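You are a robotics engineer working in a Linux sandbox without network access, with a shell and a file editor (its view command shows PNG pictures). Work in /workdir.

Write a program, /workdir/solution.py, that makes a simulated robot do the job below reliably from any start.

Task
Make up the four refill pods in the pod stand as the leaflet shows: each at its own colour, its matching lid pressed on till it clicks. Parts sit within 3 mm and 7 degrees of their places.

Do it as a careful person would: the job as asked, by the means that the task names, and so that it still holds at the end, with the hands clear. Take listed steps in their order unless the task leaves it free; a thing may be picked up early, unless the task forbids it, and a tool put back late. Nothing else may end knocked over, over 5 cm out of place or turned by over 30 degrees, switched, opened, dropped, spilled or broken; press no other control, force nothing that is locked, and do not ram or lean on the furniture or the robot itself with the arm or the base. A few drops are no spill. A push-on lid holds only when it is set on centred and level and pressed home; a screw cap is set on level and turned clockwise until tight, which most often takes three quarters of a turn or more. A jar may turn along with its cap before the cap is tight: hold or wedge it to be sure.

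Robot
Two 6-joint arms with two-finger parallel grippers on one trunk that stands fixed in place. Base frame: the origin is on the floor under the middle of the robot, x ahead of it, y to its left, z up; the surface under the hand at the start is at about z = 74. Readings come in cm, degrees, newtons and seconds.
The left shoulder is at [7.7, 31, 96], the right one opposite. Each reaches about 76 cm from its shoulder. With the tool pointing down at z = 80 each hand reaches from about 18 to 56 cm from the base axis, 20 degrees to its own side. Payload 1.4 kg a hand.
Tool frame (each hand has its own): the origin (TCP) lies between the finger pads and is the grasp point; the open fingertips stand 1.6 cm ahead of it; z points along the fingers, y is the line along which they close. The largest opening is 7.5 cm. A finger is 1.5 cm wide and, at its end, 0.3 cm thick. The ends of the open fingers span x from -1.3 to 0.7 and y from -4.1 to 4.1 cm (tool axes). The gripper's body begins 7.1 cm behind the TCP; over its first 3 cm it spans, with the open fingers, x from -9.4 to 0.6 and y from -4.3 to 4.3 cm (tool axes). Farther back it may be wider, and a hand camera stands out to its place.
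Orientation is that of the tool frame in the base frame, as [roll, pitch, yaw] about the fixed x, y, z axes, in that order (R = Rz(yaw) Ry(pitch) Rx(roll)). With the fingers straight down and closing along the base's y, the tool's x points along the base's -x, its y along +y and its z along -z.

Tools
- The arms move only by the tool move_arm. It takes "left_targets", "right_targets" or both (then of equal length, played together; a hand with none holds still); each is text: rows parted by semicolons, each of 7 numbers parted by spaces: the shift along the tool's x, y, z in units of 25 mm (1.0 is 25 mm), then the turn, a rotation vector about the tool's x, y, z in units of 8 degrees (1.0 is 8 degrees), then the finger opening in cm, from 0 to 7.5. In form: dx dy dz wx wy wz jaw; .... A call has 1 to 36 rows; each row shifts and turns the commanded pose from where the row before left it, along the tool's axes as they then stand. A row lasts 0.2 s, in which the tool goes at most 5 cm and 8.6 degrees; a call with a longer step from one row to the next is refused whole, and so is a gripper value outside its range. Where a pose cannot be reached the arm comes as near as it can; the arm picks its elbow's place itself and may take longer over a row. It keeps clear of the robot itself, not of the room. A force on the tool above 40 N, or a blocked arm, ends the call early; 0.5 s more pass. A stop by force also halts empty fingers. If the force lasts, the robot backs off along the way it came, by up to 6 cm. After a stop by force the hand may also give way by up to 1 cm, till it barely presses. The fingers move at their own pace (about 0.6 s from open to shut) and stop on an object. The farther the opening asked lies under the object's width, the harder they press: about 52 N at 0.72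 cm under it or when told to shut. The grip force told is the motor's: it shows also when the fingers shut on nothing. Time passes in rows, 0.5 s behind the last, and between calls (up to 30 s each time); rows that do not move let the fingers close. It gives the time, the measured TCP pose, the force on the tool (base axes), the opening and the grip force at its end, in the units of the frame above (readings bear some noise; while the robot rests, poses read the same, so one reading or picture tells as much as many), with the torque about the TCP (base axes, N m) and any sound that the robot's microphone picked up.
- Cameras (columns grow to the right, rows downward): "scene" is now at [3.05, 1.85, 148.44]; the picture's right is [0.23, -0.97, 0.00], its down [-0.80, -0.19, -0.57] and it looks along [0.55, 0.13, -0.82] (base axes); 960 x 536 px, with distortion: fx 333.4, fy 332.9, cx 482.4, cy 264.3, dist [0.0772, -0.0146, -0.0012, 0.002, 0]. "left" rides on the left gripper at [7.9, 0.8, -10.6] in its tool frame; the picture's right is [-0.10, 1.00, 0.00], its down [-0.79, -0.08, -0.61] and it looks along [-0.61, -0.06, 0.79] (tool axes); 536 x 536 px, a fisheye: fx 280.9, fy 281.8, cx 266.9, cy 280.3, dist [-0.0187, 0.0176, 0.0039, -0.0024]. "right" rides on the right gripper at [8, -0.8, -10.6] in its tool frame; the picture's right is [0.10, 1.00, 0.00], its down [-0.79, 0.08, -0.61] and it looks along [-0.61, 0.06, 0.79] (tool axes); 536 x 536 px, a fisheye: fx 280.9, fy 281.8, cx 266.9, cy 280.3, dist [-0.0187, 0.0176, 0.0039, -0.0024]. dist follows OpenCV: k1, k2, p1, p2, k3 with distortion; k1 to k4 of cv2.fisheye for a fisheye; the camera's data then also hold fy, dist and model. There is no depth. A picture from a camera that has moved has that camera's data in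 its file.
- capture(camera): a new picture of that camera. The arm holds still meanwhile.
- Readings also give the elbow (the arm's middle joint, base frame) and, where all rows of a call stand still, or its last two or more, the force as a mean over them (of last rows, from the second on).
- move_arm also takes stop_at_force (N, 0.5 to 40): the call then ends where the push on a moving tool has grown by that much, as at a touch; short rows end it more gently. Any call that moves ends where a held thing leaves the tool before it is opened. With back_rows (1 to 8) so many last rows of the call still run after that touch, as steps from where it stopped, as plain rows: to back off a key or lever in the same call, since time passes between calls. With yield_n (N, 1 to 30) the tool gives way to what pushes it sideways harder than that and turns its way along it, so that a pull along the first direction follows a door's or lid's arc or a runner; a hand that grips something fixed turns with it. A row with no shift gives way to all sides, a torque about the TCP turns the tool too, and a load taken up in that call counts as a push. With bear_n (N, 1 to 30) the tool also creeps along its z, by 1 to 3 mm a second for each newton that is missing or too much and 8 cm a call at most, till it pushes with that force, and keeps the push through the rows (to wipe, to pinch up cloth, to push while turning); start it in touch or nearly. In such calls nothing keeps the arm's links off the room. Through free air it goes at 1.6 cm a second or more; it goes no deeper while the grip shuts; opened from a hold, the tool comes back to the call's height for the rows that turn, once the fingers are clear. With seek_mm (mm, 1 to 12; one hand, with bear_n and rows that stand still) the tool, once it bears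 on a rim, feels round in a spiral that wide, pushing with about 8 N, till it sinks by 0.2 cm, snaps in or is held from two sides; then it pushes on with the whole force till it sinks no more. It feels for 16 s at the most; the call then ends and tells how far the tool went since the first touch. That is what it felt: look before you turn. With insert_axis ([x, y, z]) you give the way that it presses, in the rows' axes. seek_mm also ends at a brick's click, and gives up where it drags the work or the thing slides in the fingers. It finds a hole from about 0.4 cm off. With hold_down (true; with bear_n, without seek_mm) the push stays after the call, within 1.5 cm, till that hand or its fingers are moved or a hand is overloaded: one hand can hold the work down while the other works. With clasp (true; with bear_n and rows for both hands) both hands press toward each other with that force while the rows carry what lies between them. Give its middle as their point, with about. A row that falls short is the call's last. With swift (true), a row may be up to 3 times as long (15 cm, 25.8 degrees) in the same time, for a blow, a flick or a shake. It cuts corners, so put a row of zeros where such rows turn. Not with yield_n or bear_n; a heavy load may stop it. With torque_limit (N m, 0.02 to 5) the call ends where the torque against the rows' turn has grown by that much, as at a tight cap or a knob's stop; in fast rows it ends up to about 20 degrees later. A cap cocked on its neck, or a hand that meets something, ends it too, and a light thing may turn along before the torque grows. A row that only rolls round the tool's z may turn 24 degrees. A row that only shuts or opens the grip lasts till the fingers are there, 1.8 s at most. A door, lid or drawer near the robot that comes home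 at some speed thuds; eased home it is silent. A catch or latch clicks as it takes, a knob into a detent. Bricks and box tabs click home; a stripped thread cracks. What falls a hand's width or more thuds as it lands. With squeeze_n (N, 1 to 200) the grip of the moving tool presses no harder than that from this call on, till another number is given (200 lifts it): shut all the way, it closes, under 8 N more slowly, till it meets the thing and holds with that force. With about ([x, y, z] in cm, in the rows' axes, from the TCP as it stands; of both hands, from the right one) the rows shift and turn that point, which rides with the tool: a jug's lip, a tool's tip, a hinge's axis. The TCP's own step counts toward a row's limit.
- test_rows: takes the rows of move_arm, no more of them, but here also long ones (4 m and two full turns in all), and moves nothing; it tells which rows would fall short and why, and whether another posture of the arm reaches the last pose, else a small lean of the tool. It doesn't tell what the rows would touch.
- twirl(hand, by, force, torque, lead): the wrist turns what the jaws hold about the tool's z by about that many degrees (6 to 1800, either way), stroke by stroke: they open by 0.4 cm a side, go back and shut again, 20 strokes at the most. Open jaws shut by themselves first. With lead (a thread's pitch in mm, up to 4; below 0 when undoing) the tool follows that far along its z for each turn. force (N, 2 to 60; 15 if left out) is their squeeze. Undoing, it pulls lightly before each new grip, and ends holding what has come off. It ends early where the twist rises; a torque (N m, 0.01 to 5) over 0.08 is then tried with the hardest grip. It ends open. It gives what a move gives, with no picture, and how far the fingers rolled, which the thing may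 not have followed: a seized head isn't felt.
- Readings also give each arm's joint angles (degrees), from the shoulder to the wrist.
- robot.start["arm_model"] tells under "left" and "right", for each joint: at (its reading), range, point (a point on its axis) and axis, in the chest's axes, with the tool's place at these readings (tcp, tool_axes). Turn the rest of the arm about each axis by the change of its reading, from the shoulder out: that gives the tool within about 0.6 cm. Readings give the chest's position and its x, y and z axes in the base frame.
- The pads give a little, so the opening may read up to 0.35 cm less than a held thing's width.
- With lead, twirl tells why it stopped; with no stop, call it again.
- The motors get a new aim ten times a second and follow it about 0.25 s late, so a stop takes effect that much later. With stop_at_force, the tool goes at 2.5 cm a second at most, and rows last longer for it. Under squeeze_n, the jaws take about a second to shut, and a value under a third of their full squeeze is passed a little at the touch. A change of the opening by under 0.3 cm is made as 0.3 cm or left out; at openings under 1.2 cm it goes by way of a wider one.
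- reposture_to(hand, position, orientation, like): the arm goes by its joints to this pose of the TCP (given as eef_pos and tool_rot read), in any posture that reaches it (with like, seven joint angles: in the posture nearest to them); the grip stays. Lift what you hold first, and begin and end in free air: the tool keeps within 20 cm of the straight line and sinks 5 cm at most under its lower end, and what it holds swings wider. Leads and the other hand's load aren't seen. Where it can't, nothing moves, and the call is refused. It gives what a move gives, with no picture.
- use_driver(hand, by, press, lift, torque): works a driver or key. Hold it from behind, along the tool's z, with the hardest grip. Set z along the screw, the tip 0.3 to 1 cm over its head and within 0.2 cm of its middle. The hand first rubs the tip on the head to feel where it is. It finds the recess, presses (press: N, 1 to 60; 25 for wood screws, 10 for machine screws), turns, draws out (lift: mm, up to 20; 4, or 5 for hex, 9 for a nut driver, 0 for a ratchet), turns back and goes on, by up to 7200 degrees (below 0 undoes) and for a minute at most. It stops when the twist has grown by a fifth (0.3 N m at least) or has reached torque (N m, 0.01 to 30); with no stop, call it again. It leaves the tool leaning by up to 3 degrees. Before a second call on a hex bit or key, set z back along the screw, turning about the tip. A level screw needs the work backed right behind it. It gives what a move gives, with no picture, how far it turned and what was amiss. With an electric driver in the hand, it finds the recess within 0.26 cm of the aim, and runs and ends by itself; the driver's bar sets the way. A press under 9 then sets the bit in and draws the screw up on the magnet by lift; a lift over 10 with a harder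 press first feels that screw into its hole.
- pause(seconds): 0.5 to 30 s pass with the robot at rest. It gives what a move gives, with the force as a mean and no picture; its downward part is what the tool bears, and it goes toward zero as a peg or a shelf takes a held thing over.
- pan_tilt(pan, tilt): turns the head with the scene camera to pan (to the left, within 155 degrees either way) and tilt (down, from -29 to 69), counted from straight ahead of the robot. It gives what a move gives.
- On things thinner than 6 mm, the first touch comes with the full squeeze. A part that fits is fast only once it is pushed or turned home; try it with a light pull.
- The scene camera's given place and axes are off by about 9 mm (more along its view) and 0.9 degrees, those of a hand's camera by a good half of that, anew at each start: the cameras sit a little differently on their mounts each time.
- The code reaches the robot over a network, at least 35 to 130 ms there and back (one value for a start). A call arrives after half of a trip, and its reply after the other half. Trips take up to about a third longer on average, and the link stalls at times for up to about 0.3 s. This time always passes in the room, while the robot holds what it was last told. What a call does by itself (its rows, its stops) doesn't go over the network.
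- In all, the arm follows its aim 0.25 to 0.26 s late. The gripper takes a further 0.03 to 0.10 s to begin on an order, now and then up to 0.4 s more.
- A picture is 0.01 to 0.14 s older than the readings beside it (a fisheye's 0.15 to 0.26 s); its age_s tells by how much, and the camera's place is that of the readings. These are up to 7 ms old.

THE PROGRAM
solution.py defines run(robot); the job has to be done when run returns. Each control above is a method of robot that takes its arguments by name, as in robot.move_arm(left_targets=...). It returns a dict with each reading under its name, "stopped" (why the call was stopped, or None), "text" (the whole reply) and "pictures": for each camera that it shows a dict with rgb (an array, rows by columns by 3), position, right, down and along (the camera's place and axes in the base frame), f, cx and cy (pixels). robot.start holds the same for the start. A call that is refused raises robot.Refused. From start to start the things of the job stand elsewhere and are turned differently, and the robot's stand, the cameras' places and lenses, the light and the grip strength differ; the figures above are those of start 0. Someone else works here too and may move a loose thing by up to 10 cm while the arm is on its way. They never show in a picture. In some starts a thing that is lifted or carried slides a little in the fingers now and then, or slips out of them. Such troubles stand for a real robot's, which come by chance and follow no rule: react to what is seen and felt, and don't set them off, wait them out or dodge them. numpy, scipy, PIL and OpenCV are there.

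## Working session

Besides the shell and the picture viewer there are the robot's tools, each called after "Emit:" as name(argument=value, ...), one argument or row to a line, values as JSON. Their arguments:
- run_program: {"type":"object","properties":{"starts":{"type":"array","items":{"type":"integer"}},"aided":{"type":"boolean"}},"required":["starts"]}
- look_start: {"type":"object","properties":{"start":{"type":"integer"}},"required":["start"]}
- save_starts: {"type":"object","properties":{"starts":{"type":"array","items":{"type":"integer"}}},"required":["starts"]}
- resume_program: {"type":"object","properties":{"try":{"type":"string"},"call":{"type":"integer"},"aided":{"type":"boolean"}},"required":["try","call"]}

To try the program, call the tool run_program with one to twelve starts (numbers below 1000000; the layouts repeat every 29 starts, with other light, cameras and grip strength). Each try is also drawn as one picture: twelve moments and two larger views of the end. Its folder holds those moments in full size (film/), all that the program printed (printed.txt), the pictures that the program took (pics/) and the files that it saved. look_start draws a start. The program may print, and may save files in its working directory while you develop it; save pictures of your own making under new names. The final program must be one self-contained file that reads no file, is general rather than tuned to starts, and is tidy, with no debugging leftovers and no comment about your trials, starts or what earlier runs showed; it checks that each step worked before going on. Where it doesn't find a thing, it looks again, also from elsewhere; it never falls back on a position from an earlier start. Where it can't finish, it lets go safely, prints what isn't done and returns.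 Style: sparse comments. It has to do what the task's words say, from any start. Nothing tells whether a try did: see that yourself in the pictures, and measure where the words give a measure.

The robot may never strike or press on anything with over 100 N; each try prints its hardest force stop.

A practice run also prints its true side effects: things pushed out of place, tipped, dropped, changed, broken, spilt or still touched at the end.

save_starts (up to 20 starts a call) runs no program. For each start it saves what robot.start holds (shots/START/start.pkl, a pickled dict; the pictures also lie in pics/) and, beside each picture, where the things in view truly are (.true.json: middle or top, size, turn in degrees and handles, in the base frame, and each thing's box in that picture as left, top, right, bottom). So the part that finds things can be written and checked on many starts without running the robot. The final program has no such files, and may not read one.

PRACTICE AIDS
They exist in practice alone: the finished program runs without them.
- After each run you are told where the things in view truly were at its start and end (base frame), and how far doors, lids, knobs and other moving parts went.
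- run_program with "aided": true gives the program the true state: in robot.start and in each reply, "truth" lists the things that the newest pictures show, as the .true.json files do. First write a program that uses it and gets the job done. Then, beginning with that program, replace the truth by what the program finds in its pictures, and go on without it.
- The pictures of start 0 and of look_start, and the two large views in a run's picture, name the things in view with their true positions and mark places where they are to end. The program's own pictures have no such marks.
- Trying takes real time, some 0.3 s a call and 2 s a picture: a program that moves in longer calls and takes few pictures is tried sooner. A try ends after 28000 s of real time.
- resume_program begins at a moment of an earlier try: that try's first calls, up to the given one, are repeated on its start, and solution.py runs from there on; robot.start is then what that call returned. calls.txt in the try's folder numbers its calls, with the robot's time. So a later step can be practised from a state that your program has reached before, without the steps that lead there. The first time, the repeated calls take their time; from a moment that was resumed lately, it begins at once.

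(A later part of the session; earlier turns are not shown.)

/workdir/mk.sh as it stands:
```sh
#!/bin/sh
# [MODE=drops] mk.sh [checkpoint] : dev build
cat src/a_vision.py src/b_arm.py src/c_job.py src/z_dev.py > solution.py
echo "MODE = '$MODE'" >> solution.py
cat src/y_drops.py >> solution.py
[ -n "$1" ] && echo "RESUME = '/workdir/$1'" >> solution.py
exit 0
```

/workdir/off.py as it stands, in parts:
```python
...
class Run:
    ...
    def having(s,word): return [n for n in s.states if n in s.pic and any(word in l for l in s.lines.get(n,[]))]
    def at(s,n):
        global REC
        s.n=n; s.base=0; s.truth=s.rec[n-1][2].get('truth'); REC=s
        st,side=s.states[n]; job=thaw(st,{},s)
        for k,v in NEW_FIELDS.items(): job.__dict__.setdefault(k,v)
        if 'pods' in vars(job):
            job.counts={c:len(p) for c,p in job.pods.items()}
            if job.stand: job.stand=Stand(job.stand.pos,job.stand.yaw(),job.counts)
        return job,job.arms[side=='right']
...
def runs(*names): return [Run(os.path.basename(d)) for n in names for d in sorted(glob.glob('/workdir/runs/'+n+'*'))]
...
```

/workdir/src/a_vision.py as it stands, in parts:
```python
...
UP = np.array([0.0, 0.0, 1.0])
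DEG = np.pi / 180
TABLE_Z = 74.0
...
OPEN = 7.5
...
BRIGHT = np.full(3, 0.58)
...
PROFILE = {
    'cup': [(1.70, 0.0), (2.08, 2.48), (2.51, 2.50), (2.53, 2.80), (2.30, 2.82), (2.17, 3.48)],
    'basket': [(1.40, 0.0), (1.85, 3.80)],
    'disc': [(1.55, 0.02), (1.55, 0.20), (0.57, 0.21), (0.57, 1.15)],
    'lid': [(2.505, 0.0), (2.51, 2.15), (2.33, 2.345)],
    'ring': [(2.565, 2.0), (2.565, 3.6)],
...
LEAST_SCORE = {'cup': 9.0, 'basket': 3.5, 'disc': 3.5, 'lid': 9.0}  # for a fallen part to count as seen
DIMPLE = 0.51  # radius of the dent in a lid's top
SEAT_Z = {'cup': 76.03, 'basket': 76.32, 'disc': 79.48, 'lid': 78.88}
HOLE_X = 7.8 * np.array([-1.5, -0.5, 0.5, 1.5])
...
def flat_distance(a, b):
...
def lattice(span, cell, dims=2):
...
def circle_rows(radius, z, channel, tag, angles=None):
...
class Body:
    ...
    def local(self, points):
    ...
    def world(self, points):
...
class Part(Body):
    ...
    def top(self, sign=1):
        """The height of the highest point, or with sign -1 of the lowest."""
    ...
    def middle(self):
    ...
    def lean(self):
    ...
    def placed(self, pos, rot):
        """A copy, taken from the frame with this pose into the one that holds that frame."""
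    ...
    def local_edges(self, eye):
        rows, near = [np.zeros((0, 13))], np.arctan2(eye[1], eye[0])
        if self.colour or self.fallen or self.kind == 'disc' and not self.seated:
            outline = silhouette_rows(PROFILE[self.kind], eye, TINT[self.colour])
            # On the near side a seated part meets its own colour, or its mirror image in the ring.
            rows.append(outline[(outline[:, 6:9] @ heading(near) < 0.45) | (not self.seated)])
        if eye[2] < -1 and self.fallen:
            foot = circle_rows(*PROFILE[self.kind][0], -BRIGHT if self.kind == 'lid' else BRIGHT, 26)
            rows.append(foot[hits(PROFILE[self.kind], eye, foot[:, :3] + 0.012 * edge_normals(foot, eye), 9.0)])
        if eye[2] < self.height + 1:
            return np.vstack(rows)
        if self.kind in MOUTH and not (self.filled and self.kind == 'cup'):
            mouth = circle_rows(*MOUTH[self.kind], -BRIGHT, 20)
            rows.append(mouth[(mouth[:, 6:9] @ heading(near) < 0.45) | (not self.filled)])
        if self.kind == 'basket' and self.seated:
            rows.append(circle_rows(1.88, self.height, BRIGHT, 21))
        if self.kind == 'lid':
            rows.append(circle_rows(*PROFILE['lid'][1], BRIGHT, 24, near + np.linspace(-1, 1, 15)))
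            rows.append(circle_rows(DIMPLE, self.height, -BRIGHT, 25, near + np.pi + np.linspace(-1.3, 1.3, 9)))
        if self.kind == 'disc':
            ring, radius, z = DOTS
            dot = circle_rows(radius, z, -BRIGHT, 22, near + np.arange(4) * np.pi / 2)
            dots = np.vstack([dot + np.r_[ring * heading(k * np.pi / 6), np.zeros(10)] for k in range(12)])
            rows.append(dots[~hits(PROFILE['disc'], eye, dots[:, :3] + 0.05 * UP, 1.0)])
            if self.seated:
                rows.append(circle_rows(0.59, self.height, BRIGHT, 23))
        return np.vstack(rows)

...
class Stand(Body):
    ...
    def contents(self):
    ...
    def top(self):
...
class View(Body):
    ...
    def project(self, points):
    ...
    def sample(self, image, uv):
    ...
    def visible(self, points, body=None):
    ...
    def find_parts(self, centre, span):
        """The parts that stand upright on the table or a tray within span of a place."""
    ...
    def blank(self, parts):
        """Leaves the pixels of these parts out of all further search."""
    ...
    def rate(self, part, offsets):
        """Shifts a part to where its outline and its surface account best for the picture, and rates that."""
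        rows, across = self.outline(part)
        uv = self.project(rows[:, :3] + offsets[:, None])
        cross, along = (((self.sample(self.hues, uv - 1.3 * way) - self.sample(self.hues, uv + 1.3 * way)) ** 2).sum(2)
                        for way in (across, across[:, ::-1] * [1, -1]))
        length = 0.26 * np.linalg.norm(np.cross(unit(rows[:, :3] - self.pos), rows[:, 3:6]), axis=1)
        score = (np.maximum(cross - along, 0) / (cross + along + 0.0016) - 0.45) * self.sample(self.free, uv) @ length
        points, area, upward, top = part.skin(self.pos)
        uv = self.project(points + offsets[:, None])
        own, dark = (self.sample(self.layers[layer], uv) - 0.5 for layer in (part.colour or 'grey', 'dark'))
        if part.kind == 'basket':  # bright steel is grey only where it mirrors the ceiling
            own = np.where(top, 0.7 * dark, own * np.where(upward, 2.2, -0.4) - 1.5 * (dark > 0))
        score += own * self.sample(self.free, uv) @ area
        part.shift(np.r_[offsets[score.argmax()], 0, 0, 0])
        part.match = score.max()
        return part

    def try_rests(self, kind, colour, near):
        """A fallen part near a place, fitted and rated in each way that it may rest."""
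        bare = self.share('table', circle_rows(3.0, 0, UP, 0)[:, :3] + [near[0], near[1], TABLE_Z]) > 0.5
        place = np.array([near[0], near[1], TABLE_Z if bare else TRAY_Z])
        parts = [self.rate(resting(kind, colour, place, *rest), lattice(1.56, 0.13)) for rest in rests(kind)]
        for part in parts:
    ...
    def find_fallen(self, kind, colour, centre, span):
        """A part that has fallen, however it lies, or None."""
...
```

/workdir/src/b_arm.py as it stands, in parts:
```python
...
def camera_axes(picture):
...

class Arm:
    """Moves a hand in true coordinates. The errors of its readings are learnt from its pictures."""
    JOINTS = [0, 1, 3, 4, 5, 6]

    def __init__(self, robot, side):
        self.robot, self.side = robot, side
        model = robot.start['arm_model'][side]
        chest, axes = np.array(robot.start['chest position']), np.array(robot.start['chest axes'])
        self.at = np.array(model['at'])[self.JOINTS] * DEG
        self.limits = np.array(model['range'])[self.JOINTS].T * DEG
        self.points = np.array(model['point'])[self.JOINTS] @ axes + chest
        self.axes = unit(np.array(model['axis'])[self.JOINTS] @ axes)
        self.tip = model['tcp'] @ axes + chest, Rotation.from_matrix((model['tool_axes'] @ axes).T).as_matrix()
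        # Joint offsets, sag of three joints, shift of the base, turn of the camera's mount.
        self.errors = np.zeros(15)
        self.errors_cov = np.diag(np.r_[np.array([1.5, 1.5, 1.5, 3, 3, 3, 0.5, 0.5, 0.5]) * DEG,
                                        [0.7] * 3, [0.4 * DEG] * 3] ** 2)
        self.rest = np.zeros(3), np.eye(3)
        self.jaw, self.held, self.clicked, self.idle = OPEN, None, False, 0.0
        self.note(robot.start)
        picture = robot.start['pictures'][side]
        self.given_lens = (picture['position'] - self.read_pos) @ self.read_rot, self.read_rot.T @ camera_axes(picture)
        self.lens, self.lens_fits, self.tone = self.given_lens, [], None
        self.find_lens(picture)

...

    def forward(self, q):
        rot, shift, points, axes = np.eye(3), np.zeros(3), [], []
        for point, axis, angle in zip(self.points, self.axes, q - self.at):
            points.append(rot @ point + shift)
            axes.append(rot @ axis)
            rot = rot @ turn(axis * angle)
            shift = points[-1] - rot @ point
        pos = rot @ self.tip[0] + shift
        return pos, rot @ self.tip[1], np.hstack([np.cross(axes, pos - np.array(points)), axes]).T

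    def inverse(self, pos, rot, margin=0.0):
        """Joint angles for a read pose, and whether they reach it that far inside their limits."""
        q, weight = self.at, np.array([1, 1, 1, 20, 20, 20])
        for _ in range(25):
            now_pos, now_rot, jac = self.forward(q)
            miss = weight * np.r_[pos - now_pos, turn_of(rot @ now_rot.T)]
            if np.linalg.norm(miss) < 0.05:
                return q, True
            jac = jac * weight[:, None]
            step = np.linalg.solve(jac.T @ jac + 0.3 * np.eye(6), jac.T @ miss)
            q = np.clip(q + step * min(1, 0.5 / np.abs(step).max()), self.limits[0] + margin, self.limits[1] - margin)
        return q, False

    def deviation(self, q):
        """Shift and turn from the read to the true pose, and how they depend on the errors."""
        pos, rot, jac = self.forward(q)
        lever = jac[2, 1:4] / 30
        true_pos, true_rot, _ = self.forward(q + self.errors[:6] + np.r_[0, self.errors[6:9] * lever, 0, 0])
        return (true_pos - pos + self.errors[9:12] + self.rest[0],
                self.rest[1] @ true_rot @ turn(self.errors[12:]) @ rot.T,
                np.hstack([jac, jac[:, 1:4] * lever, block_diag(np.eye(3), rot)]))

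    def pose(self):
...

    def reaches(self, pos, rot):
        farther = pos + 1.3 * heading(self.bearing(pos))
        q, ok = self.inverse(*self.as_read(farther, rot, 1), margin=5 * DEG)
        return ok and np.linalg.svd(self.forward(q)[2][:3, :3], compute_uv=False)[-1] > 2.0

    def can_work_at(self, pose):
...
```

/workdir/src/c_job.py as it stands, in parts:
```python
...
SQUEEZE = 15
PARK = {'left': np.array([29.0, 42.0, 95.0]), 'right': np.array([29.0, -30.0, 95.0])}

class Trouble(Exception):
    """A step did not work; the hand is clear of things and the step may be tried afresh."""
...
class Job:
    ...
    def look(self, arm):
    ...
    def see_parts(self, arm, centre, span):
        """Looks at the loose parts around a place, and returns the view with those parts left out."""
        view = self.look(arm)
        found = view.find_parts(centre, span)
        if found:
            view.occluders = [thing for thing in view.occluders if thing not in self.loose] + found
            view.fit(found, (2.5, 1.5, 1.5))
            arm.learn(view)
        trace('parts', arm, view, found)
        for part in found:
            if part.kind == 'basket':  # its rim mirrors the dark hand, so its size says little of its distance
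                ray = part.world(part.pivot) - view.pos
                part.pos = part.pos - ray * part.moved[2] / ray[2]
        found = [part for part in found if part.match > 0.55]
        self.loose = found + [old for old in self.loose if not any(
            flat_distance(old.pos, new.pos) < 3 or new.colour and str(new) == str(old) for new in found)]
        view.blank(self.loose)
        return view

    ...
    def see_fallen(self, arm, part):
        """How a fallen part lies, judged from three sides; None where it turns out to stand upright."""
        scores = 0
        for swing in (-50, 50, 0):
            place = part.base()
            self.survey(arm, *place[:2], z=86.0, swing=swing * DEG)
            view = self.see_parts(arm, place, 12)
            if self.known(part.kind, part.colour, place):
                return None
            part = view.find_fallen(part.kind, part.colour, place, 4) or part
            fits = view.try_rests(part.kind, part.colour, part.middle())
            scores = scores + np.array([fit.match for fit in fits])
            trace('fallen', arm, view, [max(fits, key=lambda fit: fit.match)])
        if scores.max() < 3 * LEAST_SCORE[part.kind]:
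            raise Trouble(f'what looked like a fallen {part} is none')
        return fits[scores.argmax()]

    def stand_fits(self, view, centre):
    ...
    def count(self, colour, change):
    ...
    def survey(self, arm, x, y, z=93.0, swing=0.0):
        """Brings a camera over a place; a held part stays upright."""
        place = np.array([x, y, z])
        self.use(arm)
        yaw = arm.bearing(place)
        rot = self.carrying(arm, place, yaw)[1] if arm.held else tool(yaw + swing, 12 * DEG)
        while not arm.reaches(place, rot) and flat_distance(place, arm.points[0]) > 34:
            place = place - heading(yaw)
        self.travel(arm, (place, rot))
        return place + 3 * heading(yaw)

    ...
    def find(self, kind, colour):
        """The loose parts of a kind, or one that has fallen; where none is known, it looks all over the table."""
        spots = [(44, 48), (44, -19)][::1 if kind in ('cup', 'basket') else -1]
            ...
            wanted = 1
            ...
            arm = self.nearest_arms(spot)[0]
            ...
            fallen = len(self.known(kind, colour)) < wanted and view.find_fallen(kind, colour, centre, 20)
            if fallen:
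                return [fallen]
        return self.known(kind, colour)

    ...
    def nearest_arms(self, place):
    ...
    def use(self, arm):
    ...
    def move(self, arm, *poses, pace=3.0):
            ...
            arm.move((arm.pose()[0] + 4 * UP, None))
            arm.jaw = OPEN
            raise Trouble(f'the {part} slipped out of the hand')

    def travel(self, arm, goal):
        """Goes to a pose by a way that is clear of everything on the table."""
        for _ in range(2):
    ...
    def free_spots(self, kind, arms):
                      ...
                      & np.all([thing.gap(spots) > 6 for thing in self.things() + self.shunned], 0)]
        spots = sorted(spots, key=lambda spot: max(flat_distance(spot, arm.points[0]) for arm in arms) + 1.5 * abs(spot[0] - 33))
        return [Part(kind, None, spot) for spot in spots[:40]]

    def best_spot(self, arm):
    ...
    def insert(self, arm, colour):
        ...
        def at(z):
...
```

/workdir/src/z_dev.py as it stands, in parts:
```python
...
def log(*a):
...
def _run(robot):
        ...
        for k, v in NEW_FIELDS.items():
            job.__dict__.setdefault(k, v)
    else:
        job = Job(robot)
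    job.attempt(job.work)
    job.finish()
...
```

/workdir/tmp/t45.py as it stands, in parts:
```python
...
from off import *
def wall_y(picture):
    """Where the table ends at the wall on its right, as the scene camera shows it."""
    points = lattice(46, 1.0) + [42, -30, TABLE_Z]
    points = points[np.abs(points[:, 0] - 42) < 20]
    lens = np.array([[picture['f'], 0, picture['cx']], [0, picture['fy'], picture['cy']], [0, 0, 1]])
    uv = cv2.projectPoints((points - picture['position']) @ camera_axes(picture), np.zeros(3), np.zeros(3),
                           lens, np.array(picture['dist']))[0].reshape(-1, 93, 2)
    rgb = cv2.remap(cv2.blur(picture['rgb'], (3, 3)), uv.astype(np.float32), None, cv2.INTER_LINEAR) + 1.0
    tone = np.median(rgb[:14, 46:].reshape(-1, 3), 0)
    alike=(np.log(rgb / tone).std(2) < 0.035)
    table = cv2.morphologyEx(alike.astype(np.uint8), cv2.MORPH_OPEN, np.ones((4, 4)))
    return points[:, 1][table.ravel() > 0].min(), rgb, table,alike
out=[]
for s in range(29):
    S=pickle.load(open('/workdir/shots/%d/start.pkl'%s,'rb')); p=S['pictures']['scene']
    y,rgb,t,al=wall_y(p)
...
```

View /workdir/tmp/a.png

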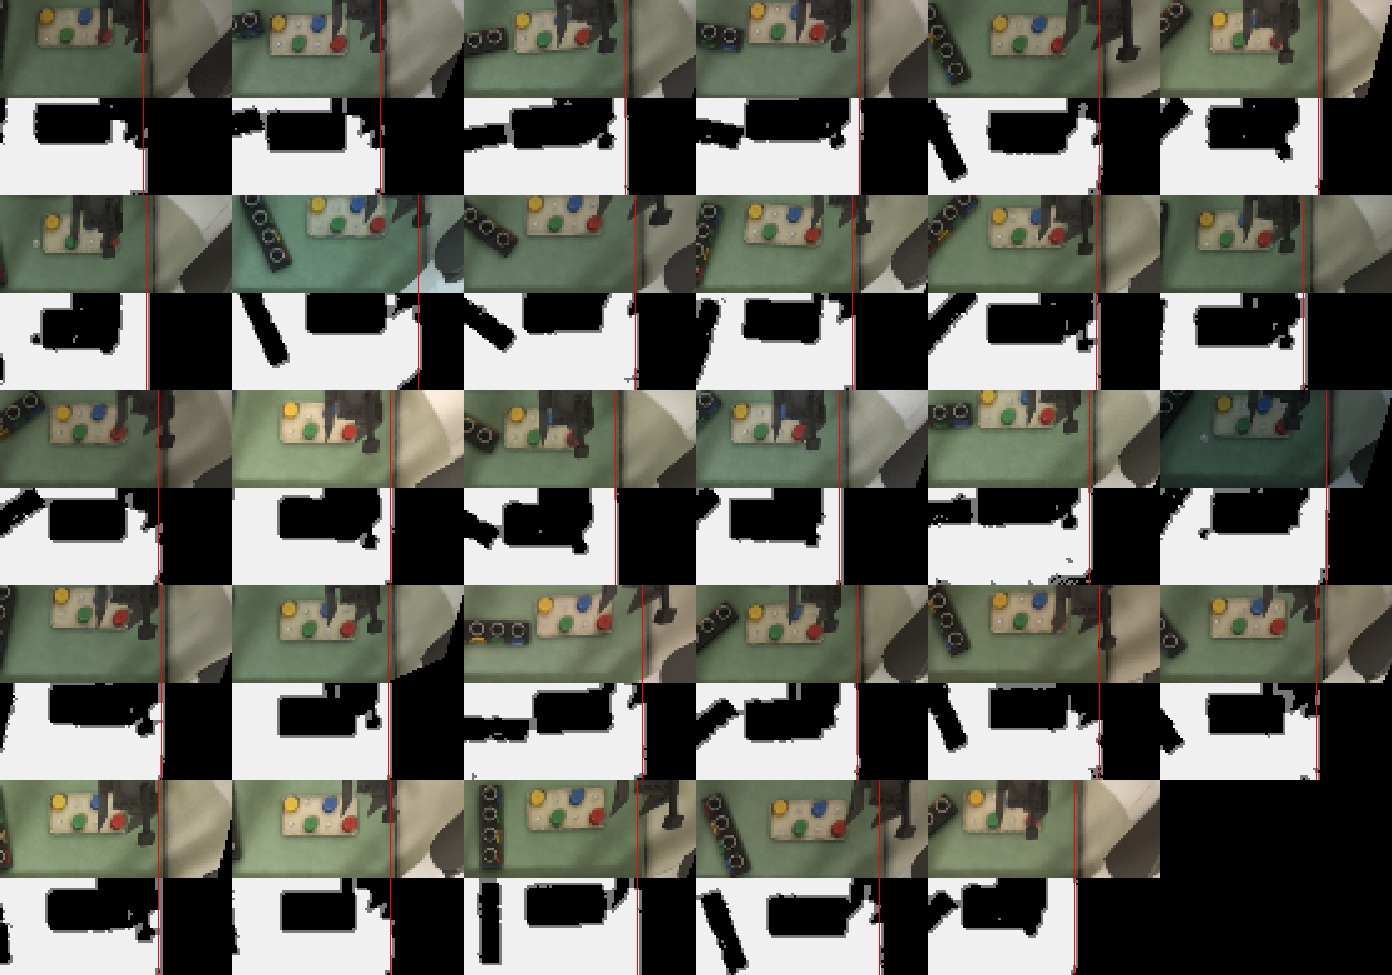

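```bash
cd /workdir && export OMP_NUM_THREADS=1 OPENBLAS_NUM_THREADS=1 && cp -r src src_017 && python3 - <<'E'
import re
def sub(path, old, new, n=1):
    s=open(path).read(); assert s.count(old)==n,(path,old,s.count(old)); open(path,'w').write(s.replace(old,new))
A,B,C='src/a_vision.py','src/b_arm.py','src/c_job.py'
sub(B,'''class Arm:
''','''def wall_y(picture):
    """Where the table ends at the wall on its right, as the scene camera shows it."""
    points = lattice(46, 1.0) + [42, -30, TABLE_Z]
    points = points[np.abs(points[:, 0] - 42) < 20]
    lens = np.array([[picture['f'], 0, picture['cx']], [0, picture['fy'], picture['cy']], [0, 0, 1]])
    uv = cv2.projectPoints((points - picture['position']) @ camera_axes(picture), np.zeros(3), np.zeros(3),
                           lens, np.array(picture['dist']))[0].reshape(-1, 93, 2)
    rgb = cv2.remap(cv2.blur(picture['rgb'], (3, 3)), uv.astype(np.float32), None, cv2.INTER_LINEAR) + 1.0
    alike = np.log(rgb / np.median(rgb[:14, 46:], (0, 1))).std(2) < 0.035
    table = cv2.morphologyEx(alike.astype(np.uint8), cv2.MORPH_OPEN, np.ones((4, 4)))
    return points[table.ravel() > 0, 1].min(initial=-40.0)


class Arm:
''')
sub(B,'''        self.rest = np.zeros(3), np.eye(3)
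        self.jaw,''','''        self.rest = np.zeros(3), np.eye(3)
        self.wall = wall_y(robot.start['pictures']['scene'])
        self.jaw,''')
sub(B,'''    def forward(self, q):
''','''    def forward(self, q):
        """The hand's pose at these joint angles, its Jacobian, and where the joints are."""
''')
sub(B,'''        pos = rot @ self.tip[0] + shift
        return pos, rot @ self.tip[1], np.hstack([np.cross(axes, pos - np.array(points)), axes]).T
''','''        pos, points = rot @ self.tip[0] + shift, np.array(points)
        return pos, rot @ self.tip[1], np.hstack([np.cross(axes, pos - points), axes]).T, points
''')
sub(B,'now_pos, now_rot, jac = self.forward(q)','now_pos, now_rot, jac, _ = self.forward(q)')
sub(B,'''        pos, rot, jac = self.forward(q)
''','''        pos, rot, jac, _ = self.forward(q)
''')
sub(B,'true_pos, true_rot, _ = self.forward(','true_pos, true_rot, *_ = self.forward(')
sub(B,'''    def reaches(self, pos, rot):
''','''    def reaches(self, pos, rot):
        """Whether the arm gets to a pose with some room to spare, clear of the trunk and the wall."""
''')
sub(B,'''        return ok and np.linalg.svd(self.forward(q)[2][:3, :3], compute_uv=False)[-1] > 2.0
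''','''        _, _, jac, joints = self.forward(q)
        room = min(joints[3:, 1].min() - 7.5, (pos + rot @ self.lens[0])[1] - 4.0) - self.wall
        stretched = np.linalg.svd(jac[:3, :3], compute_uv=False)[-1] < 2.0
        return ok and not stretched and room > 0 and flat_distance(joints[4], joints[0]) > 26
''')
sub(C,'''        place = np.array([x, y, z])
        self.use(arm)''','''        place = np.array([x, max(y, arm.wall + 14), z])
        self.use(arm)''')
sub(C,"'right': np.array([29.0, -30.0, 95.0])","'right': np.array([29.0, -28.0, 95.0])")
sub(C,'''        view.blank(self.loose)
''','''        view.blank(self.loose + [part.placed(self.stand.pos, self.stand.rot) for part in self.stand.contents()])
''')
sub(C,'''        """How a fallen part lies, judged from three sides; None where it turns out to stand upright."""
        scores = 0
''','''        """How a part that seems to have fallen lies, judged from three sides; None where it is no such thing."""
        arm.jaw, scores = OPEN, 0
''')
sub(C,'''        if scores.max() < 3 * LEAST_SCORE[part.kind]:
            raise Trouble(f'what looked like a fallen {part} is none')
        return fits[scores.argmax()]
''','''        return fits[scores.argmax()] if scores.max() > 3 * LEAST_SCORE[part.kind] else None
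''')
sub(C,'''            if fallen:
                return [fallen]
''','''            fallen = fallen and self.see_fallen(self.nearest_arms(fallen.pos)[0], fallen)
            if fallen:
                return [fallen]
''')
sub(C,'''        arm.jaw = OPEN
        part = self.see_fallen(arm, part)
        if part is None:
            return
        plan''','''        self.use(arm)
        plan''')
sub(C,'''        spots = sorted(spots, key=lambda spot: max(flat_distance(spot, arm.points[0]) for arm in arms) + 1.5 * abs(spot[0] - 33))
        return [Part(kind, None, spot) for spot in spots[:40]]
''','''        reach = np.array([[flat_distance(spot, arm.points[0]) for spot in spots] for arm in arms])
        cost = np.abs(reach - 36).max(0) + 1.5 * np.abs(spots[:, 0] - 33)
        return [Part(kind, None, spot) for spot in spots[cost.argsort()[:80]]]
''')
sub(A,'''            rows.append(circle_rows(*PROFILE['lid'][1], BRIGHT, 24, near + np.linspace(-1, 1, 15)))
''','''            arc = np.arange(-13, 14) / 8.6 if self.fallen else np.arange(-7, 8) / 7
            rows.append(circle_rows(*PROFILE['lid'][1], BRIGHT, 24, near + arc))
''')
sub('src/z_dev.py','''            job.__dict__.setdefault(k, v)
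''','''            job.__dict__.setdefault(k, v)
        for arm in job.arms:
            arm.__dict__.setdefault('wall', -47.0)
''')
sub('off.py','''        if 'pods' in vars(job)''','''        for a in job.arms: a.__dict__.setdefault('wall',-47.0)
        if 'pods' in vars(job)''')
E
./mk.sh; cat > tmp/t46.py <<'E'
import sys; sys.path.insert(0,'/workdir')
from off import *
r=Run('017')
job,arm=r.at(543)
for n in (559,560,622,623,626):
    x=r.rec[n-1][2]; print(n,arm.forward(np.array(x['right_joint angles'])[arm.JOINTS]*DEG)[3][2:,1])
for n in (537,540,543,546,549,552,581,584,587,599,602,605):
    job,arm=r.at(n); v=job.look(arm)
    c=np.array([50.3,-27.9,76]) if n<560 else np.array([37.3,-1.2,75])
    p=v.find_fallen('lid','blue',c,4)
    f=v.try_rests('lid','blue',p.middle())
    print(n,[(round(q.lean()/DEG),round(float(q.match),1)) for q in sorted(f,key=lambda q:-q.match)[:4]], [(str(q),round(q.match,2)) for q in v.find_parts(c,4)])
ims=[cv2.resize(cv2.imread(r.d+'/v%03d.jpg'%n),None,fx=.5,fy=.5,interpolation=cv2.INTER_AREA) for n in (569,577,587)]
cv2.imwrite('/workdir/tmp/a.png',np.hstack(ims))
E
timeout 550 python3 tmp/t46.py
```

```text
559 [-35.05 -43.68 -45.   -43.29]
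560 [-34.94 -43.64 -45.04 -43.34]
622 [-36.81 -44.31 -45.4  -43.43]
623 [-37.09 -44.62 -45.56 -43.15]
626 [-37.16 -44.57 -45.58 -43.19]
537 [(0, 17.5), (180, 16.0), (155, 13.9), (155, 12.6)] []
540 [(0, 17.7), (180, 17.2), (155, 16.6), (155, 16.3)] []
543 [(0, 18.7), (155, 18.4), (180, 17.7), (155, 17.7)] []
546 [(0, 18.1), (180, 16.7), (155, 14.4), (155, 14.2)] []
549 [(0, 18.4), (180, 17.8), (155, 15.7), (155, 15.4)] []Traceback (most recent call last):
  File "/workdir/tmp/t46.py", line 11, in <module>
    f=v.try_rests('lid','blue',p.middle())
                               ^^^^^^^^
AttributeError: 'NoneType' object has no attribute 'middle'
```

View /workdir/tmp/a.png

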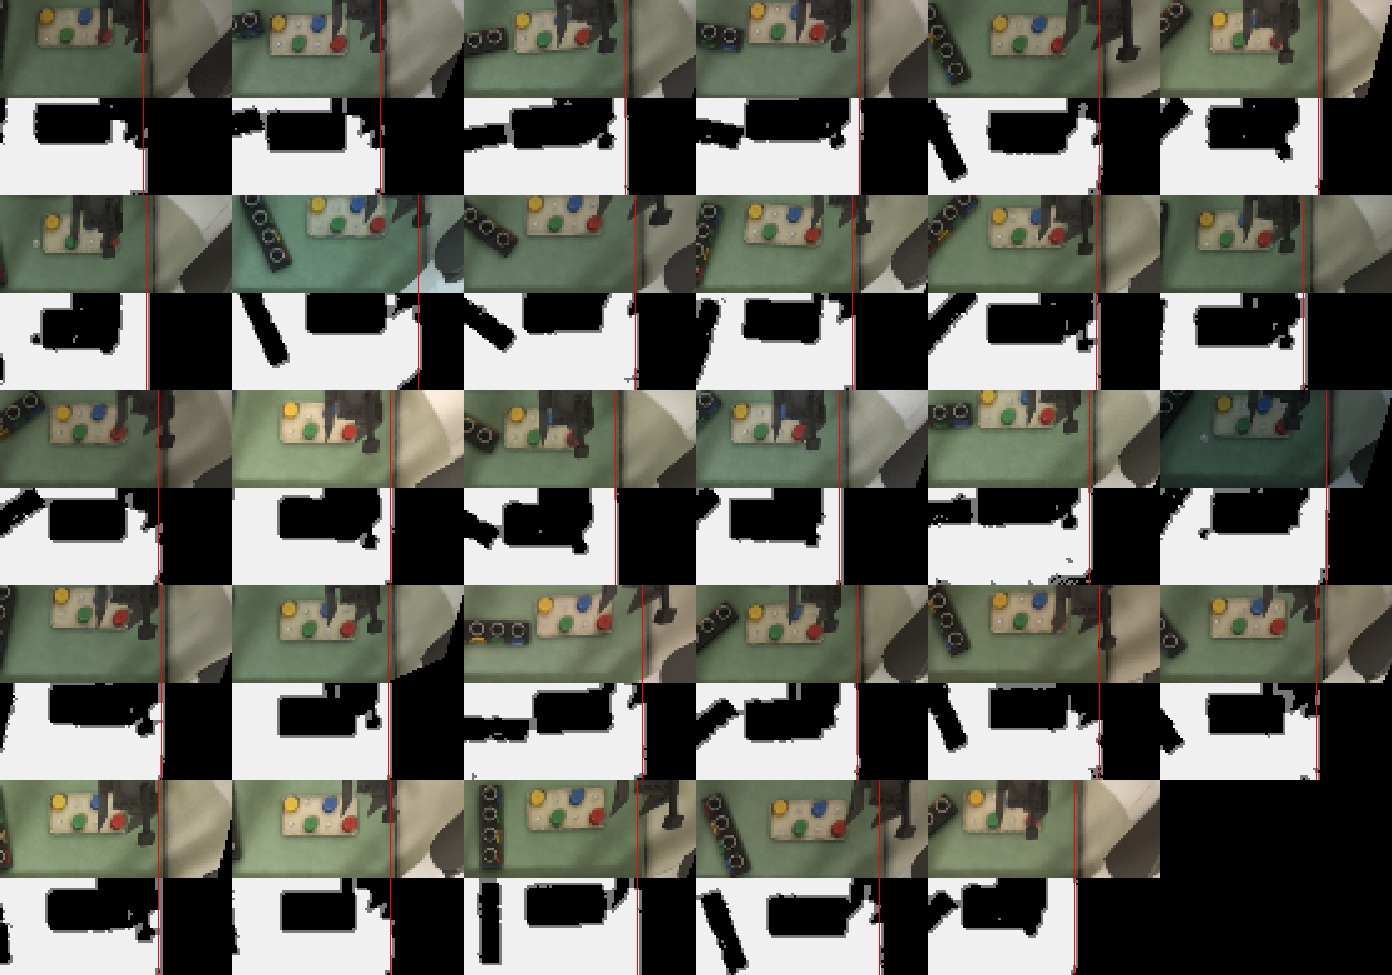

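```bash
cd /workdir && export OMP_NUM_THREADS=1 OPENBLAS_NUM_THREADS=1 && sed -i 's/joints\[3:, 1\].min() - 7.5/joints[3:, 1].min() - 6.5/' src/b_arm.py && ./mk.sh && sed -i 's/for n in (537,540,543,546,549,552,/for n in (/; s/^for n in (559.*/for n in ():/' tmp/t46.py && timeout 550 python3 tmp/t46.py
```

```text
581 [(0, 20.3), (180, 20.0), (155, 18.7), (155, 18.7)] []
584 [(0, 17.0), (180, 16.9), (155, 16.8), (155, 16.5)] []
587 [(0, 19.3), (180, 19.3), (155, 16.8), (155, 16.7)] []
599 [(0, 19.8), (180, 19.5), (155, 18.5), (155, 17.9)] []
602 [(0, 17.3), (155, 16.6), (180, 16.6), (155, 16.1)] []
605 [(0, 19.7), (180, 18.8), (155, 16.8), (155, 16.2)] []
```

View /workdir/tmp/a.png

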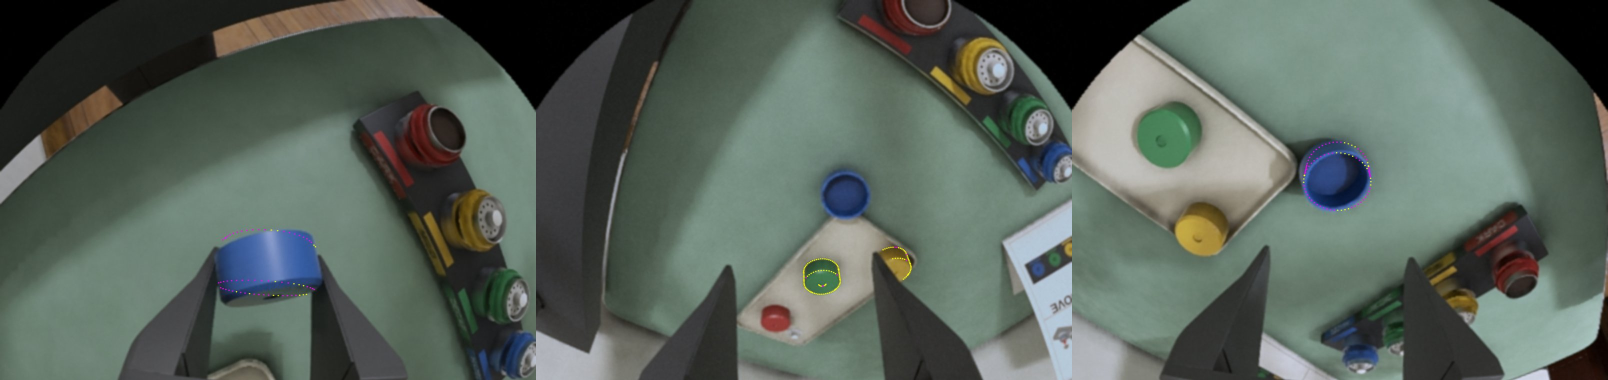

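```bash
cd /workdir && export OMP_NUM_THREADS=1 OPENBLAS_NUM_THREADS=1 && python3 - <<'E'
def sub(path, old, new, n=1):
    s=open(path).read(); assert s.count(old)==n,(path,old,s.count(old)); open(path,'w').write(s.replace(old,new))
A='src/a_vision.py'
sub(A,'''            foot = circle_rows(*PROFILE[self.kind][0], -BRIGHT if self.kind == 'lid' else BRIGHT, 26)
''','''            foot = circle_rows(SKIRT, 0, -BRIGHT, 26) if self.kind == 'lid' else circle_rows(*PROFILE[self.kind][0], BRIGHT, 26)
''')
sub(A,'''DIMPLE = 0.51  # radius of the dent in a lid's top
''','''DIMPLE, SKIRT = 0.51, 2.25  # radius of the dent in a lid's top, and of its opening
''')
E
./mk.sh; cat > tmp/t46.py <<'E'
import sys; sys.path.insert(0,'/workdir')
import off
from off import *
r=Run('017')
print([(t['name'],t['centre'],t['tilt']) for t in r.rec[576][2]['truth'] if 'lid' in t['name']])
for n in (537,540,543,546,549,581,584,587,599,602,605):
    job,arm=r.at(n); v=job.look(arm)
    c=np.array([50.3,-27.9,76]) if n<560 else np.array([37.3,-1.2,75])
    out=[]
    for sk in (2.15,2.25,2.35):
        off.SKIRT=sk
        f=v.try_rests('lid','blue',c)
        out.append([(round(q.lean()/DEG),round(float(q.match),1)) for q in (f[0],f[-1],max(f[1:-1],key=lambda q:q.match))])
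    print(n,*out)
E
timeout 550 python3 tmp/t46.py
```

```text
[('pod lid', [44.9, -26.8, 75.6], 0), ('pod lid', [51.4, -6.6, 75.6], 0), ('pod lid', [44.7, -14.1, 75.6], 0)]
537 [(0, 17.3), (180, 15.4), (155, 14.9)] [(0, 17.3), (180, 16.5), (155, 17.2)] [(0, 17.3), (180, 18.3), (155, 17.5)]
540 [(0, 17.7), (180, 17.7), (155, 20.2)] [(0, 17.7), (180, 18.9), (155, 20.4)] [(0, 17.7), (180, 19.5), (155, 20.6)]
543 [(0, 18.8), (180, 18.5), (155, 19.8)] [(0, 18.8), (180, 20.3), (155, 20.9)] [(0, 18.8), (180, 21.0), (155, 21.4)]
546 [(0, 17.5), (180, 18.7), (155, 15.1)] [(0, 17.5), (180, 20.0), (155, 15.9)] [(0, 17.5), (180, 20.2), (155, 17.3)]
549 [(0, 18.1), (180, 18.3), (155, 17.5)] [(0, 18.1), (180, 19.2), (155, 19.2)] [(0, 18.1), (180, 20.6), (155, 19.1)]
581 [(0, 19.8), (180, 22.5), (155, 21.7)] [(0, 19.8), (180, 22.8), (155, 22.1)] [(0, 19.8), (180, 23.3), (155, 22.9)]
584 [(0, 17.7), (180, 21.2), (155, 17.1)] [(0, 17.7), (180, 21.7), (155, 18.8)] [(0, 17.7), (180, 21.3), (155, 20.1)]
587 [(0, 19.5), (180, 21.1), (155, 19.8)] [(0, 19.5), (180, 22.1), (155, 20.7)] [(0, 19.5), (180, 22.3), (155, 20.6)]
599 [(0, 19.6), (180, 21.5), (155, 21.2)] [(0, 19.6), (180, 22.5), (155, 22.1)] [(0, 19.6), (180, 23.4), (155, 22.6)]
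602 [(0, 17.4), (180, 20.5), (155, 17.5)] [(0, 17.4), (180, 21.1), (155, 18.3)] [(0, 17.4), (180, 21.4), (155, 19.4)]
605 [(0, 19.3), (180, 20.4), (155, 19.6)] [(0, 19.3), (180, 21.0), (155, 19.9)] [(0, 19.3), (180, 21.8), (155, 20.0)]
```

```bash
cd /workdir && export OMP_NUM_THREADS=1 OPENBLAS_NUM_THREADS=1 && cat > tmp/t47.py <<'E'
import sys; sys.path.insert(0,'/workdir')
import off
from off import *
r=Run('017')
for n in (537,540,543,546,549,581,584,587,599,602,605):
    job,arm=r.at(n); v=job.look(arm)
    c=np.array([50.3,-27.9,76]) if n<560 else np.array([37.3,-1.2,75])
    f=v.try_rests('lid','blue',c)
    out=[]
    for p in (f[0],f[-1]):
        pts=np.vstack([circle_rows(rr,0,UP,0)[:,:3] for rr in (1.0,1.4,1.8)])+[*p.middle()[:2],p.top()]
        L=np.log(v.sample(v.soft,v.project(pts)).max(1)); out.append(round(float(L.std()),3))
    print(n,out)
for r in runs('013'):
  for n in r.having('lid')[:40:4]:
    job,arm=r.at(n); v=job.look(arm); out=[]
    if arm.held: continue
    for p in v.find_parts(arm.pose()[0],12):
      if p.kind=='lid':
        pts=np.vstack([circle_rows(rr,0,UP,0)[:,:3] for rr in (1.0,1.4,1.8)])+[*p.middle()[:2],p.top()]
        pts=pts[v.visible(pts,p)] if v.visible(pts,p).sum()>20 else pts
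        L=np.log(v.sample(v.soft,v.project(pts)).max(1)); out.append(round(float(L.std()),3))
    print(out,end='')
E
timeout 550 python3 tmp/t47.py
```

```text
537 [0.02, 0.015]
540 [0.008, 0.004]
543 [0.005, 0.009]
546 [0.008, 0.041]
549 [0.004, 0.007]
581 [0.239, 0.216]
584 [0.408, 0.433]
587 [0.374, 0.373]
599 [0.177, 0.185]
602 [0.439, 0.464]
605 [0.369, 0.367]
[0.006, 0.007, 0.006][0.007, 0.007][][][0.005, 0.006, 0.006][0.278, 0.009, 0.007][0.013][0.699, 0.084][0.048][0.009][0.007, 0.011][0.013, 0.017][0.01][0.018, 0.013][0.013, 0.013][0.013][0.005, 0.005, 0.004][0.015, 0.004][0.014][0.06][0.065, 0.042][0.087][0.011, 0.008, 0.009][0.309, 0.009, 0.008][0.08, 0.013, 0.018][0.014][0.009][0.016]
```

```bash
cd /workdir && export OMP_NUM_THREADS=1 OPENBLAS_NUM_THREADS=1 && cp src_017/a_vision.py src/a_vision.py && python3 - <<'E'
def sub(path, old, new, n=1):
    s=open(path).read(); assert s.count(old)==n,(path,old,s.count(old)); open(path,'w').write(s.replace(old,new))
A='src/a_vision.py'
sub(A,'''        part.match = score.max()
        return part
''','''        part.match = score.max()
        if part.kind == 'lid':  # its top is of one shade, its hollow is not
            topside = part.local(self.pos)[2] > 0
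            face = np.vstack([circle_rows(radius, part.height * topside, UP, 0)[:, :3] for radius in (1.0, 1.4, 1.8)])
            shades = np.log(self.sample(self.soft, self.project(part.world(face))).max(1) + 0.01)
            part.match -= 5 * (topside == (shades.std() > 0.11))
        return part
''')
E
./mk.sh; sed -i 's/for sk in (2.15,2.25,2.35)/for sk in (1,)/' tmp/t46.py; timeout 550 python3 tmp/t46.py
```

```text
[('pod lid', [44.9, -26.8, 75.6], 0), ('pod lid', [51.4, -6.6, 75.6], 0), ('pod lid', [44.7, -14.1, 75.6], 0)]
537 [(0, 16.1), (180, 10.9), (155, 14.0)]
540 [(0, 16.8), (180, 11.8), (155, 11.9)]
543 [(0, 17.8), (180, 13.1), (50, 14.7)]
546 [(0, 16.3), (180, 11.8), (155, 14.3)]
549 [(0, 16.9), (180, 12.9), (50, 12.3)]
581 [(0, 14.0), (180, 20.1), (155, 19.3)]
584 [(0, 11.7), (180, 17.0), (155, 16.7)]
587 [(0, 13.0), (180, 19.2), (155, 17.0)]
599 [(0, 13.7), (180, 20.0), (155, 19.0)]
602 [(0, 11.4), (180, 16.6), (155, 16.0)]
605 [(0, 13.1), (180, 18.6), (155, 16.6)]
```

```bash
cd /workdir && ls runs/012_start22/ck*.pkl runs/012_start20/ck*.pkl; ./mk.sh runs/012_start22/ck205.pkl; tail -2 solution.py
```

```text
runs/012_start20/ck214.pkl
runs/012_start22/ck205.pkl
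    Job.work = _drops
RESUME = '/workdir/runs/012_start22/ck205.pkl'
```

Emit:
resume_program(
  try="012_start22",
  call=205,
  aided=true,
)

```text
start 22: the program ran to its end; ended at 674 s after 115 calls; force stops 0; side effects: none; picture: runs/018_start22/film.png
truly, at the start (base frame, cm): pod stand middle [46.6, 9.9, 75.8], turned -157.0 degrees; pod cup middle [51.1, 34.3, 76.1], turned -2.0 degrees; coffee basket middle [45.7, 49.5, 76.3], turned 129.0 degrees; spreader disc middle [43.5, -12.1, 75.0], turned 0.0 degrees; pod cup middle [44.3, 57.4, 76.1], turned -2.0 degrees; coffee basket middle [43.5, 34.6, 76.3], turned -2.0 degrees; spreader disc middle [43.5, -27.3, 75.0], turned 0.0 degrees; pod cup middle [43.8, 42.2, 76.1], turned -2.0 degrees; coffee basket middle [51.9, 57.1, 76.3], turned -2.0 degrees; spreader disc middle [52.0, -20.8, 75.0], turned 122.0 degrees; pod cup middle [53.1, 51.1, 76.1], turned 79.0 degrees; coffee basket middle [51.4, 41.9, 76.3], turned -2.0 degrees; spreader disc middle [51.1, -34.9, 75.0], turned 0.0 degrees; pod lid middle [43.5, -34.9, 75.6], turned 0.0 degrees; pod lid middle [51.1, -12.1, 75.6], turned 0.0 degrees; pod lid middle [43.5, -19.7, 75.6], turned 0.0 degrees
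truly, at the end (base frame, cm): pod stand middle [46.6, 9.9, 75.8], turned -157.0 degrees; pod cup middle [57.4, 14.6, 77.7], turned -5.0 degrees; coffee basket middle [29.6, 52.3, 75.9], turned 144.0 degrees; spreader disc middle [44.9, -11.4, 75.0], turned -3.0 degrees; pod cup middle [30.7, -3.4, 76.2], turned 78.0 degrees; coffee basket middle [43.5, 34.8, 76.3], turned -3.0 degrees; spreader disc middle [42.0, -29.4, 75.0], turned 15.0 degrees; pod cup middle [46.0, 41.5, 76.6], turned -180.0 degrees; coffee basket middle [46.5, 53.3, 76.3], turned -7.0 degrees; spreader disc middle [51.8, -21.5, 75.0], turned 128.0 degrees; pod cup middle [49.2, 50.1, 76.1], turned 108.0 degrees; coffee basket middle [47.7, 46.1, 76.3], turned 85.0 degrees; spreader disc middle [49.9, -32.8, 75.0], turned -1.0 degrees; pod lid middle [42.7, -32.7, 75.7], turned 1.0 degrees; pod lid middle [51.6, -14.0, 75.6], turned 2.0 degrees; pod lid middle [44.1, -19.4, 75.6], turned 4.0 degrees
Trouble: there is no free spot on the table
Trouble: the left hand did not get to its place
Trouble: the left hand did not get to its place
Trouble: there is no free spot on the table
Trouble: there is no free spot on the table
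Trouble: there is no free spot on the table
Trouble: there is no free spot on the table
Trouble: there is no free spot on the table
Trouble: there is no free spot on the table
Trouble: the left hand did not get to its place
Trouble: the left hand did not get to its place
Trouble: the left hand did not get to its place
Trouble: the left hand did not get to its place
Trouble: the left hand did not get to its place
Trouble: the left hand did not get to its place
Trouble: the left hand did not get to its place
Trouble: the left hand did not get to its place
Trouble: the left hand did not get to its place
Trouble: the left hand did not get to its place
Trouble: the left hand did not get to its place
Trouble: the left hand did not get to its place
Trouble: the left hand did not get to its place
Trouble: the left hand did not get to its place
Trouble: the left hand did not get to its place
Trouble: the left hand did not get to its place
Trouble: the left hand did not get to its place
Trouble: the left hand did not get to its place
Trouble: the left hand did not get to its place
Trouble: the left hand did not get to its place
Trouble: the left hand did not get to its place
Trouble: the left hand did not get to its place
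Trouble: the left hand did not get to its place
Trouble: the left hand did not get to its place
red pod: not done: basket, disc, lid
yellow pod: not done: cup, basket, disc, lid
green pod: not done: cup, basket, disc, lid
blue pod: not done: cup, basket, disc, lid
```

```bash
cd /workdir && grep -E "fallen|PLAN|TROUBLE|spot|grip|reach|stopped" runs/018_start22/debug.txt | cut -c1-260 | head -52
```

```text
#0 PLAN left red cup [65.02 18.37 74.19] -> red tilt 32.0 swing 0.0
#10 grip 4.79
#27 fallen yellow cup [42.01 56.22 76.14] lean 180.0 head -0.0 m 16.13 TRUE [42.4, 56.3] [74.2, 79.0] tilt 166
#30 fallen yellow cup [41.41 56.42 76.14] lean 0.0 head 0.0 m 16.81 TRUE [42.4, 56.3] [74.2, 79.0] tilt 166
#33 fallen yellow cup [42.12 56.74 76.14] lean 180.0 head -0.0 m 16.2 TRUE [42.4, 56.3] [74.2, 79.0] tilt 166
#33 PLAN left yellow cup [42.12 56.74 77.88] -> up tilt 42.0 swing -45.0
#36 fallen yellow cup [42.62 56.34 76.14] lean 180.0 head -0.0 m 10.18 TRUE [42.4, 56.3] [74.2, 79.0] tilt 166
#39 grip 4.51
#42 spot yellow cup [34.06 45.95 81.54] lean 105.39 head 166.21 m 0.0 TRUE [35.1, 46.0] [79.2, 85.8] tilt 91
#45 spot yellow cup [34.1  16.06 81.71] lean 105.04 head -162.59 m 0.0 TRUE [34.9, 16.6] [79.3, 85.9] tilt 91
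#48 spot yellow cup [34.13 35.94 81.6 ] lean 104.66 head -122.26 m 0.0 TRUE [34.9, 36.3] [79.3, 85.8] tilt 90
#51 spot yellow cup [33.8  25.9  81.79] lean 106.06 head 126.51 m 0.0 TRUE [34.7, 26.2] [79.5, 86.0] tilt 91
#51 TROUBLE there is no free spot on the table
   #52 ['left hand out of reach, approached as far as the arm can: row 24 (row 24: the arm would meet the other arm; short by 0.1 cm and 7.0 degrees)']
   #53 ['left hand out of reach, approached as far as the arm can: row 9 (row 9: the arm would meet the other arm; short by 0.1 cm and 6.0 degrees)']
#53 TROUBLE the left hand did not get to its place
   #54 ['left hand out of reach, approached as far as the arm can: row 9 (row 9: joint 6 at its end (1 is at the shoulder); short by 0.5 cm and 2.0 degrees)']
   #56 ['left hand out of reach, approached as far as the arm can: row 3 (row 3: joint 6 at its end (1 is at the shoulder); short by 1.2 cm and 6.0 degrees)']
#56 TROUBLE the left hand did not get to its place
#56 TROUBLE there is no free spot on the table
#56 TROUBLE there is no free spot on the table
#56 TROUBLE there is no free spot on the table
#56 TROUBLE there is no free spot on the table
#56 TROUBLE there is no free spot on the table
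#56 TROUBLE there is no free spot on the table
   #67 ['left hand out of reach, approached as far as the arm can: row 2 (row 2: joint 6 at its end (1 is at the shoulder); short by 2.9 cm and 7.0 degrees)']
   #68 ['left hand out of reach, approached as far as the arm can: row 2 (row 2: joint 6 at its end (1 is at the shoulder); short by 2.7 cm and 7.0 degrees)']
#68 TROUBLE the left hand did not get to its place
   #69 ['left hand out of reach, approached as far as the arm can: row 2 (row 2: joint 6 at its end (1 is at the shoulder); short by 2.3 cm and 7.0 degrees)']
   #70 ['left hand out of reach, approached as far as the arm can: row 2 (row 2: joint 6 at its end (1 is at the shoulder); short by 2.2 cm and 7.0 degrees)']
#70 TROUBLE the left hand did not get to its place
   #71 ['left hand out of reach, approached as far as the arm can: row 2 (row 2: joint 6 at its end (1 is at the shoulder); short by 2.2 cm and 7.0 degrees)']
   #72 ['left hand out of reach, approached as far as the arm can: row 2 (row 2: joint 6 at its end (1 is at the shoulder); short by 2.1 cm and 7.0 degrees)']
#72 TROUBLE the left hand did not get to its place
   #73 ['left hand out of reach, approached as far as the arm can: row 2 (row 2: joint 6 at its end (1 is at the shoulder); short by 2.3 cm and 7.0 degrees)']
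   #74 ['left hand out of reach, approached as far as the arm can: row 2 (row 2: joint 6 at its end (1 is at the shoulder); short by 2.2 cm and 7.0 degrees)']
#74 TROUBLE the left hand did not get to its place
   #75 ['left hand out of reach, approached as far as the arm can: row 2 (row 2: joint 6 at its end (1 is at the shoulder); short by 2.2 cm and 7.0 degrees)']
   #76 ['left hand out of reach, approached as far as the arm can: row 2 (row 2: joint 6 at its end (1 is at the shoulder); short by 2.2 cm and 7.0 degrees)']
#76 TROUBLE the left hand did not get to its place
   #77 ['left hand out of reach, approached as far as the arm can: row 2 (row 2: joint 6 at its end (1 is at the shoulder); short by 2.1 cm and 7.0 degrees)']
   #78 ['left hand out of reach, approached as far as the arm can: row 2 (row 2: joint 6 at its end (1 is at the shoulder); short by 2.2 cm and 7.0 degrees)']
#78 TROUBLE the left hand did not get to its place
   #79 ['left hand out of reach, approached as far as the arm can: row 2 (row 2: joint 6 at its end (1 is at the shoulder); short by 2.2 cm and 7.0 degrees)']
   #80 ['left hand out of reach, approached as far as the arm can: row 2 (row 2: joint 6 at its end (1 is at the shoulder); short by 2.1 cm and 7.0 degrees)']
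#80 TROUBLE the left hand did not get to its place
   #81 ['left hand out of reach, approached as far as the arm can: row 2 (row 2: joint 6 at its end (1 is at the shoulder); short by 2.3 cm and 7.0 degrees)']
   #82 ['left hand out of reach, approached as far as the arm can: row 2 (row 2: joint 6 at its end (1 is at the shoulder); short by 2.1 cm and 7.0 degrees)']
#82 TROUBLE the left hand did not get to its place
   #83 ['left hand out of reach, approached as far as the arm can: row 2 (row 2: joint 6 at its end (1 is at the shoulder); short by 2.1 cm and 7.0 degrees)']
   #84 ['left hand out of reach, approached as far as the arm can: row 2 (row 2: joint 6 at its end (1 is at the shoulder); short by 2.2 cm and 7.0 degrees)']
#84 TROUBLE the left hand did not get to its place
```

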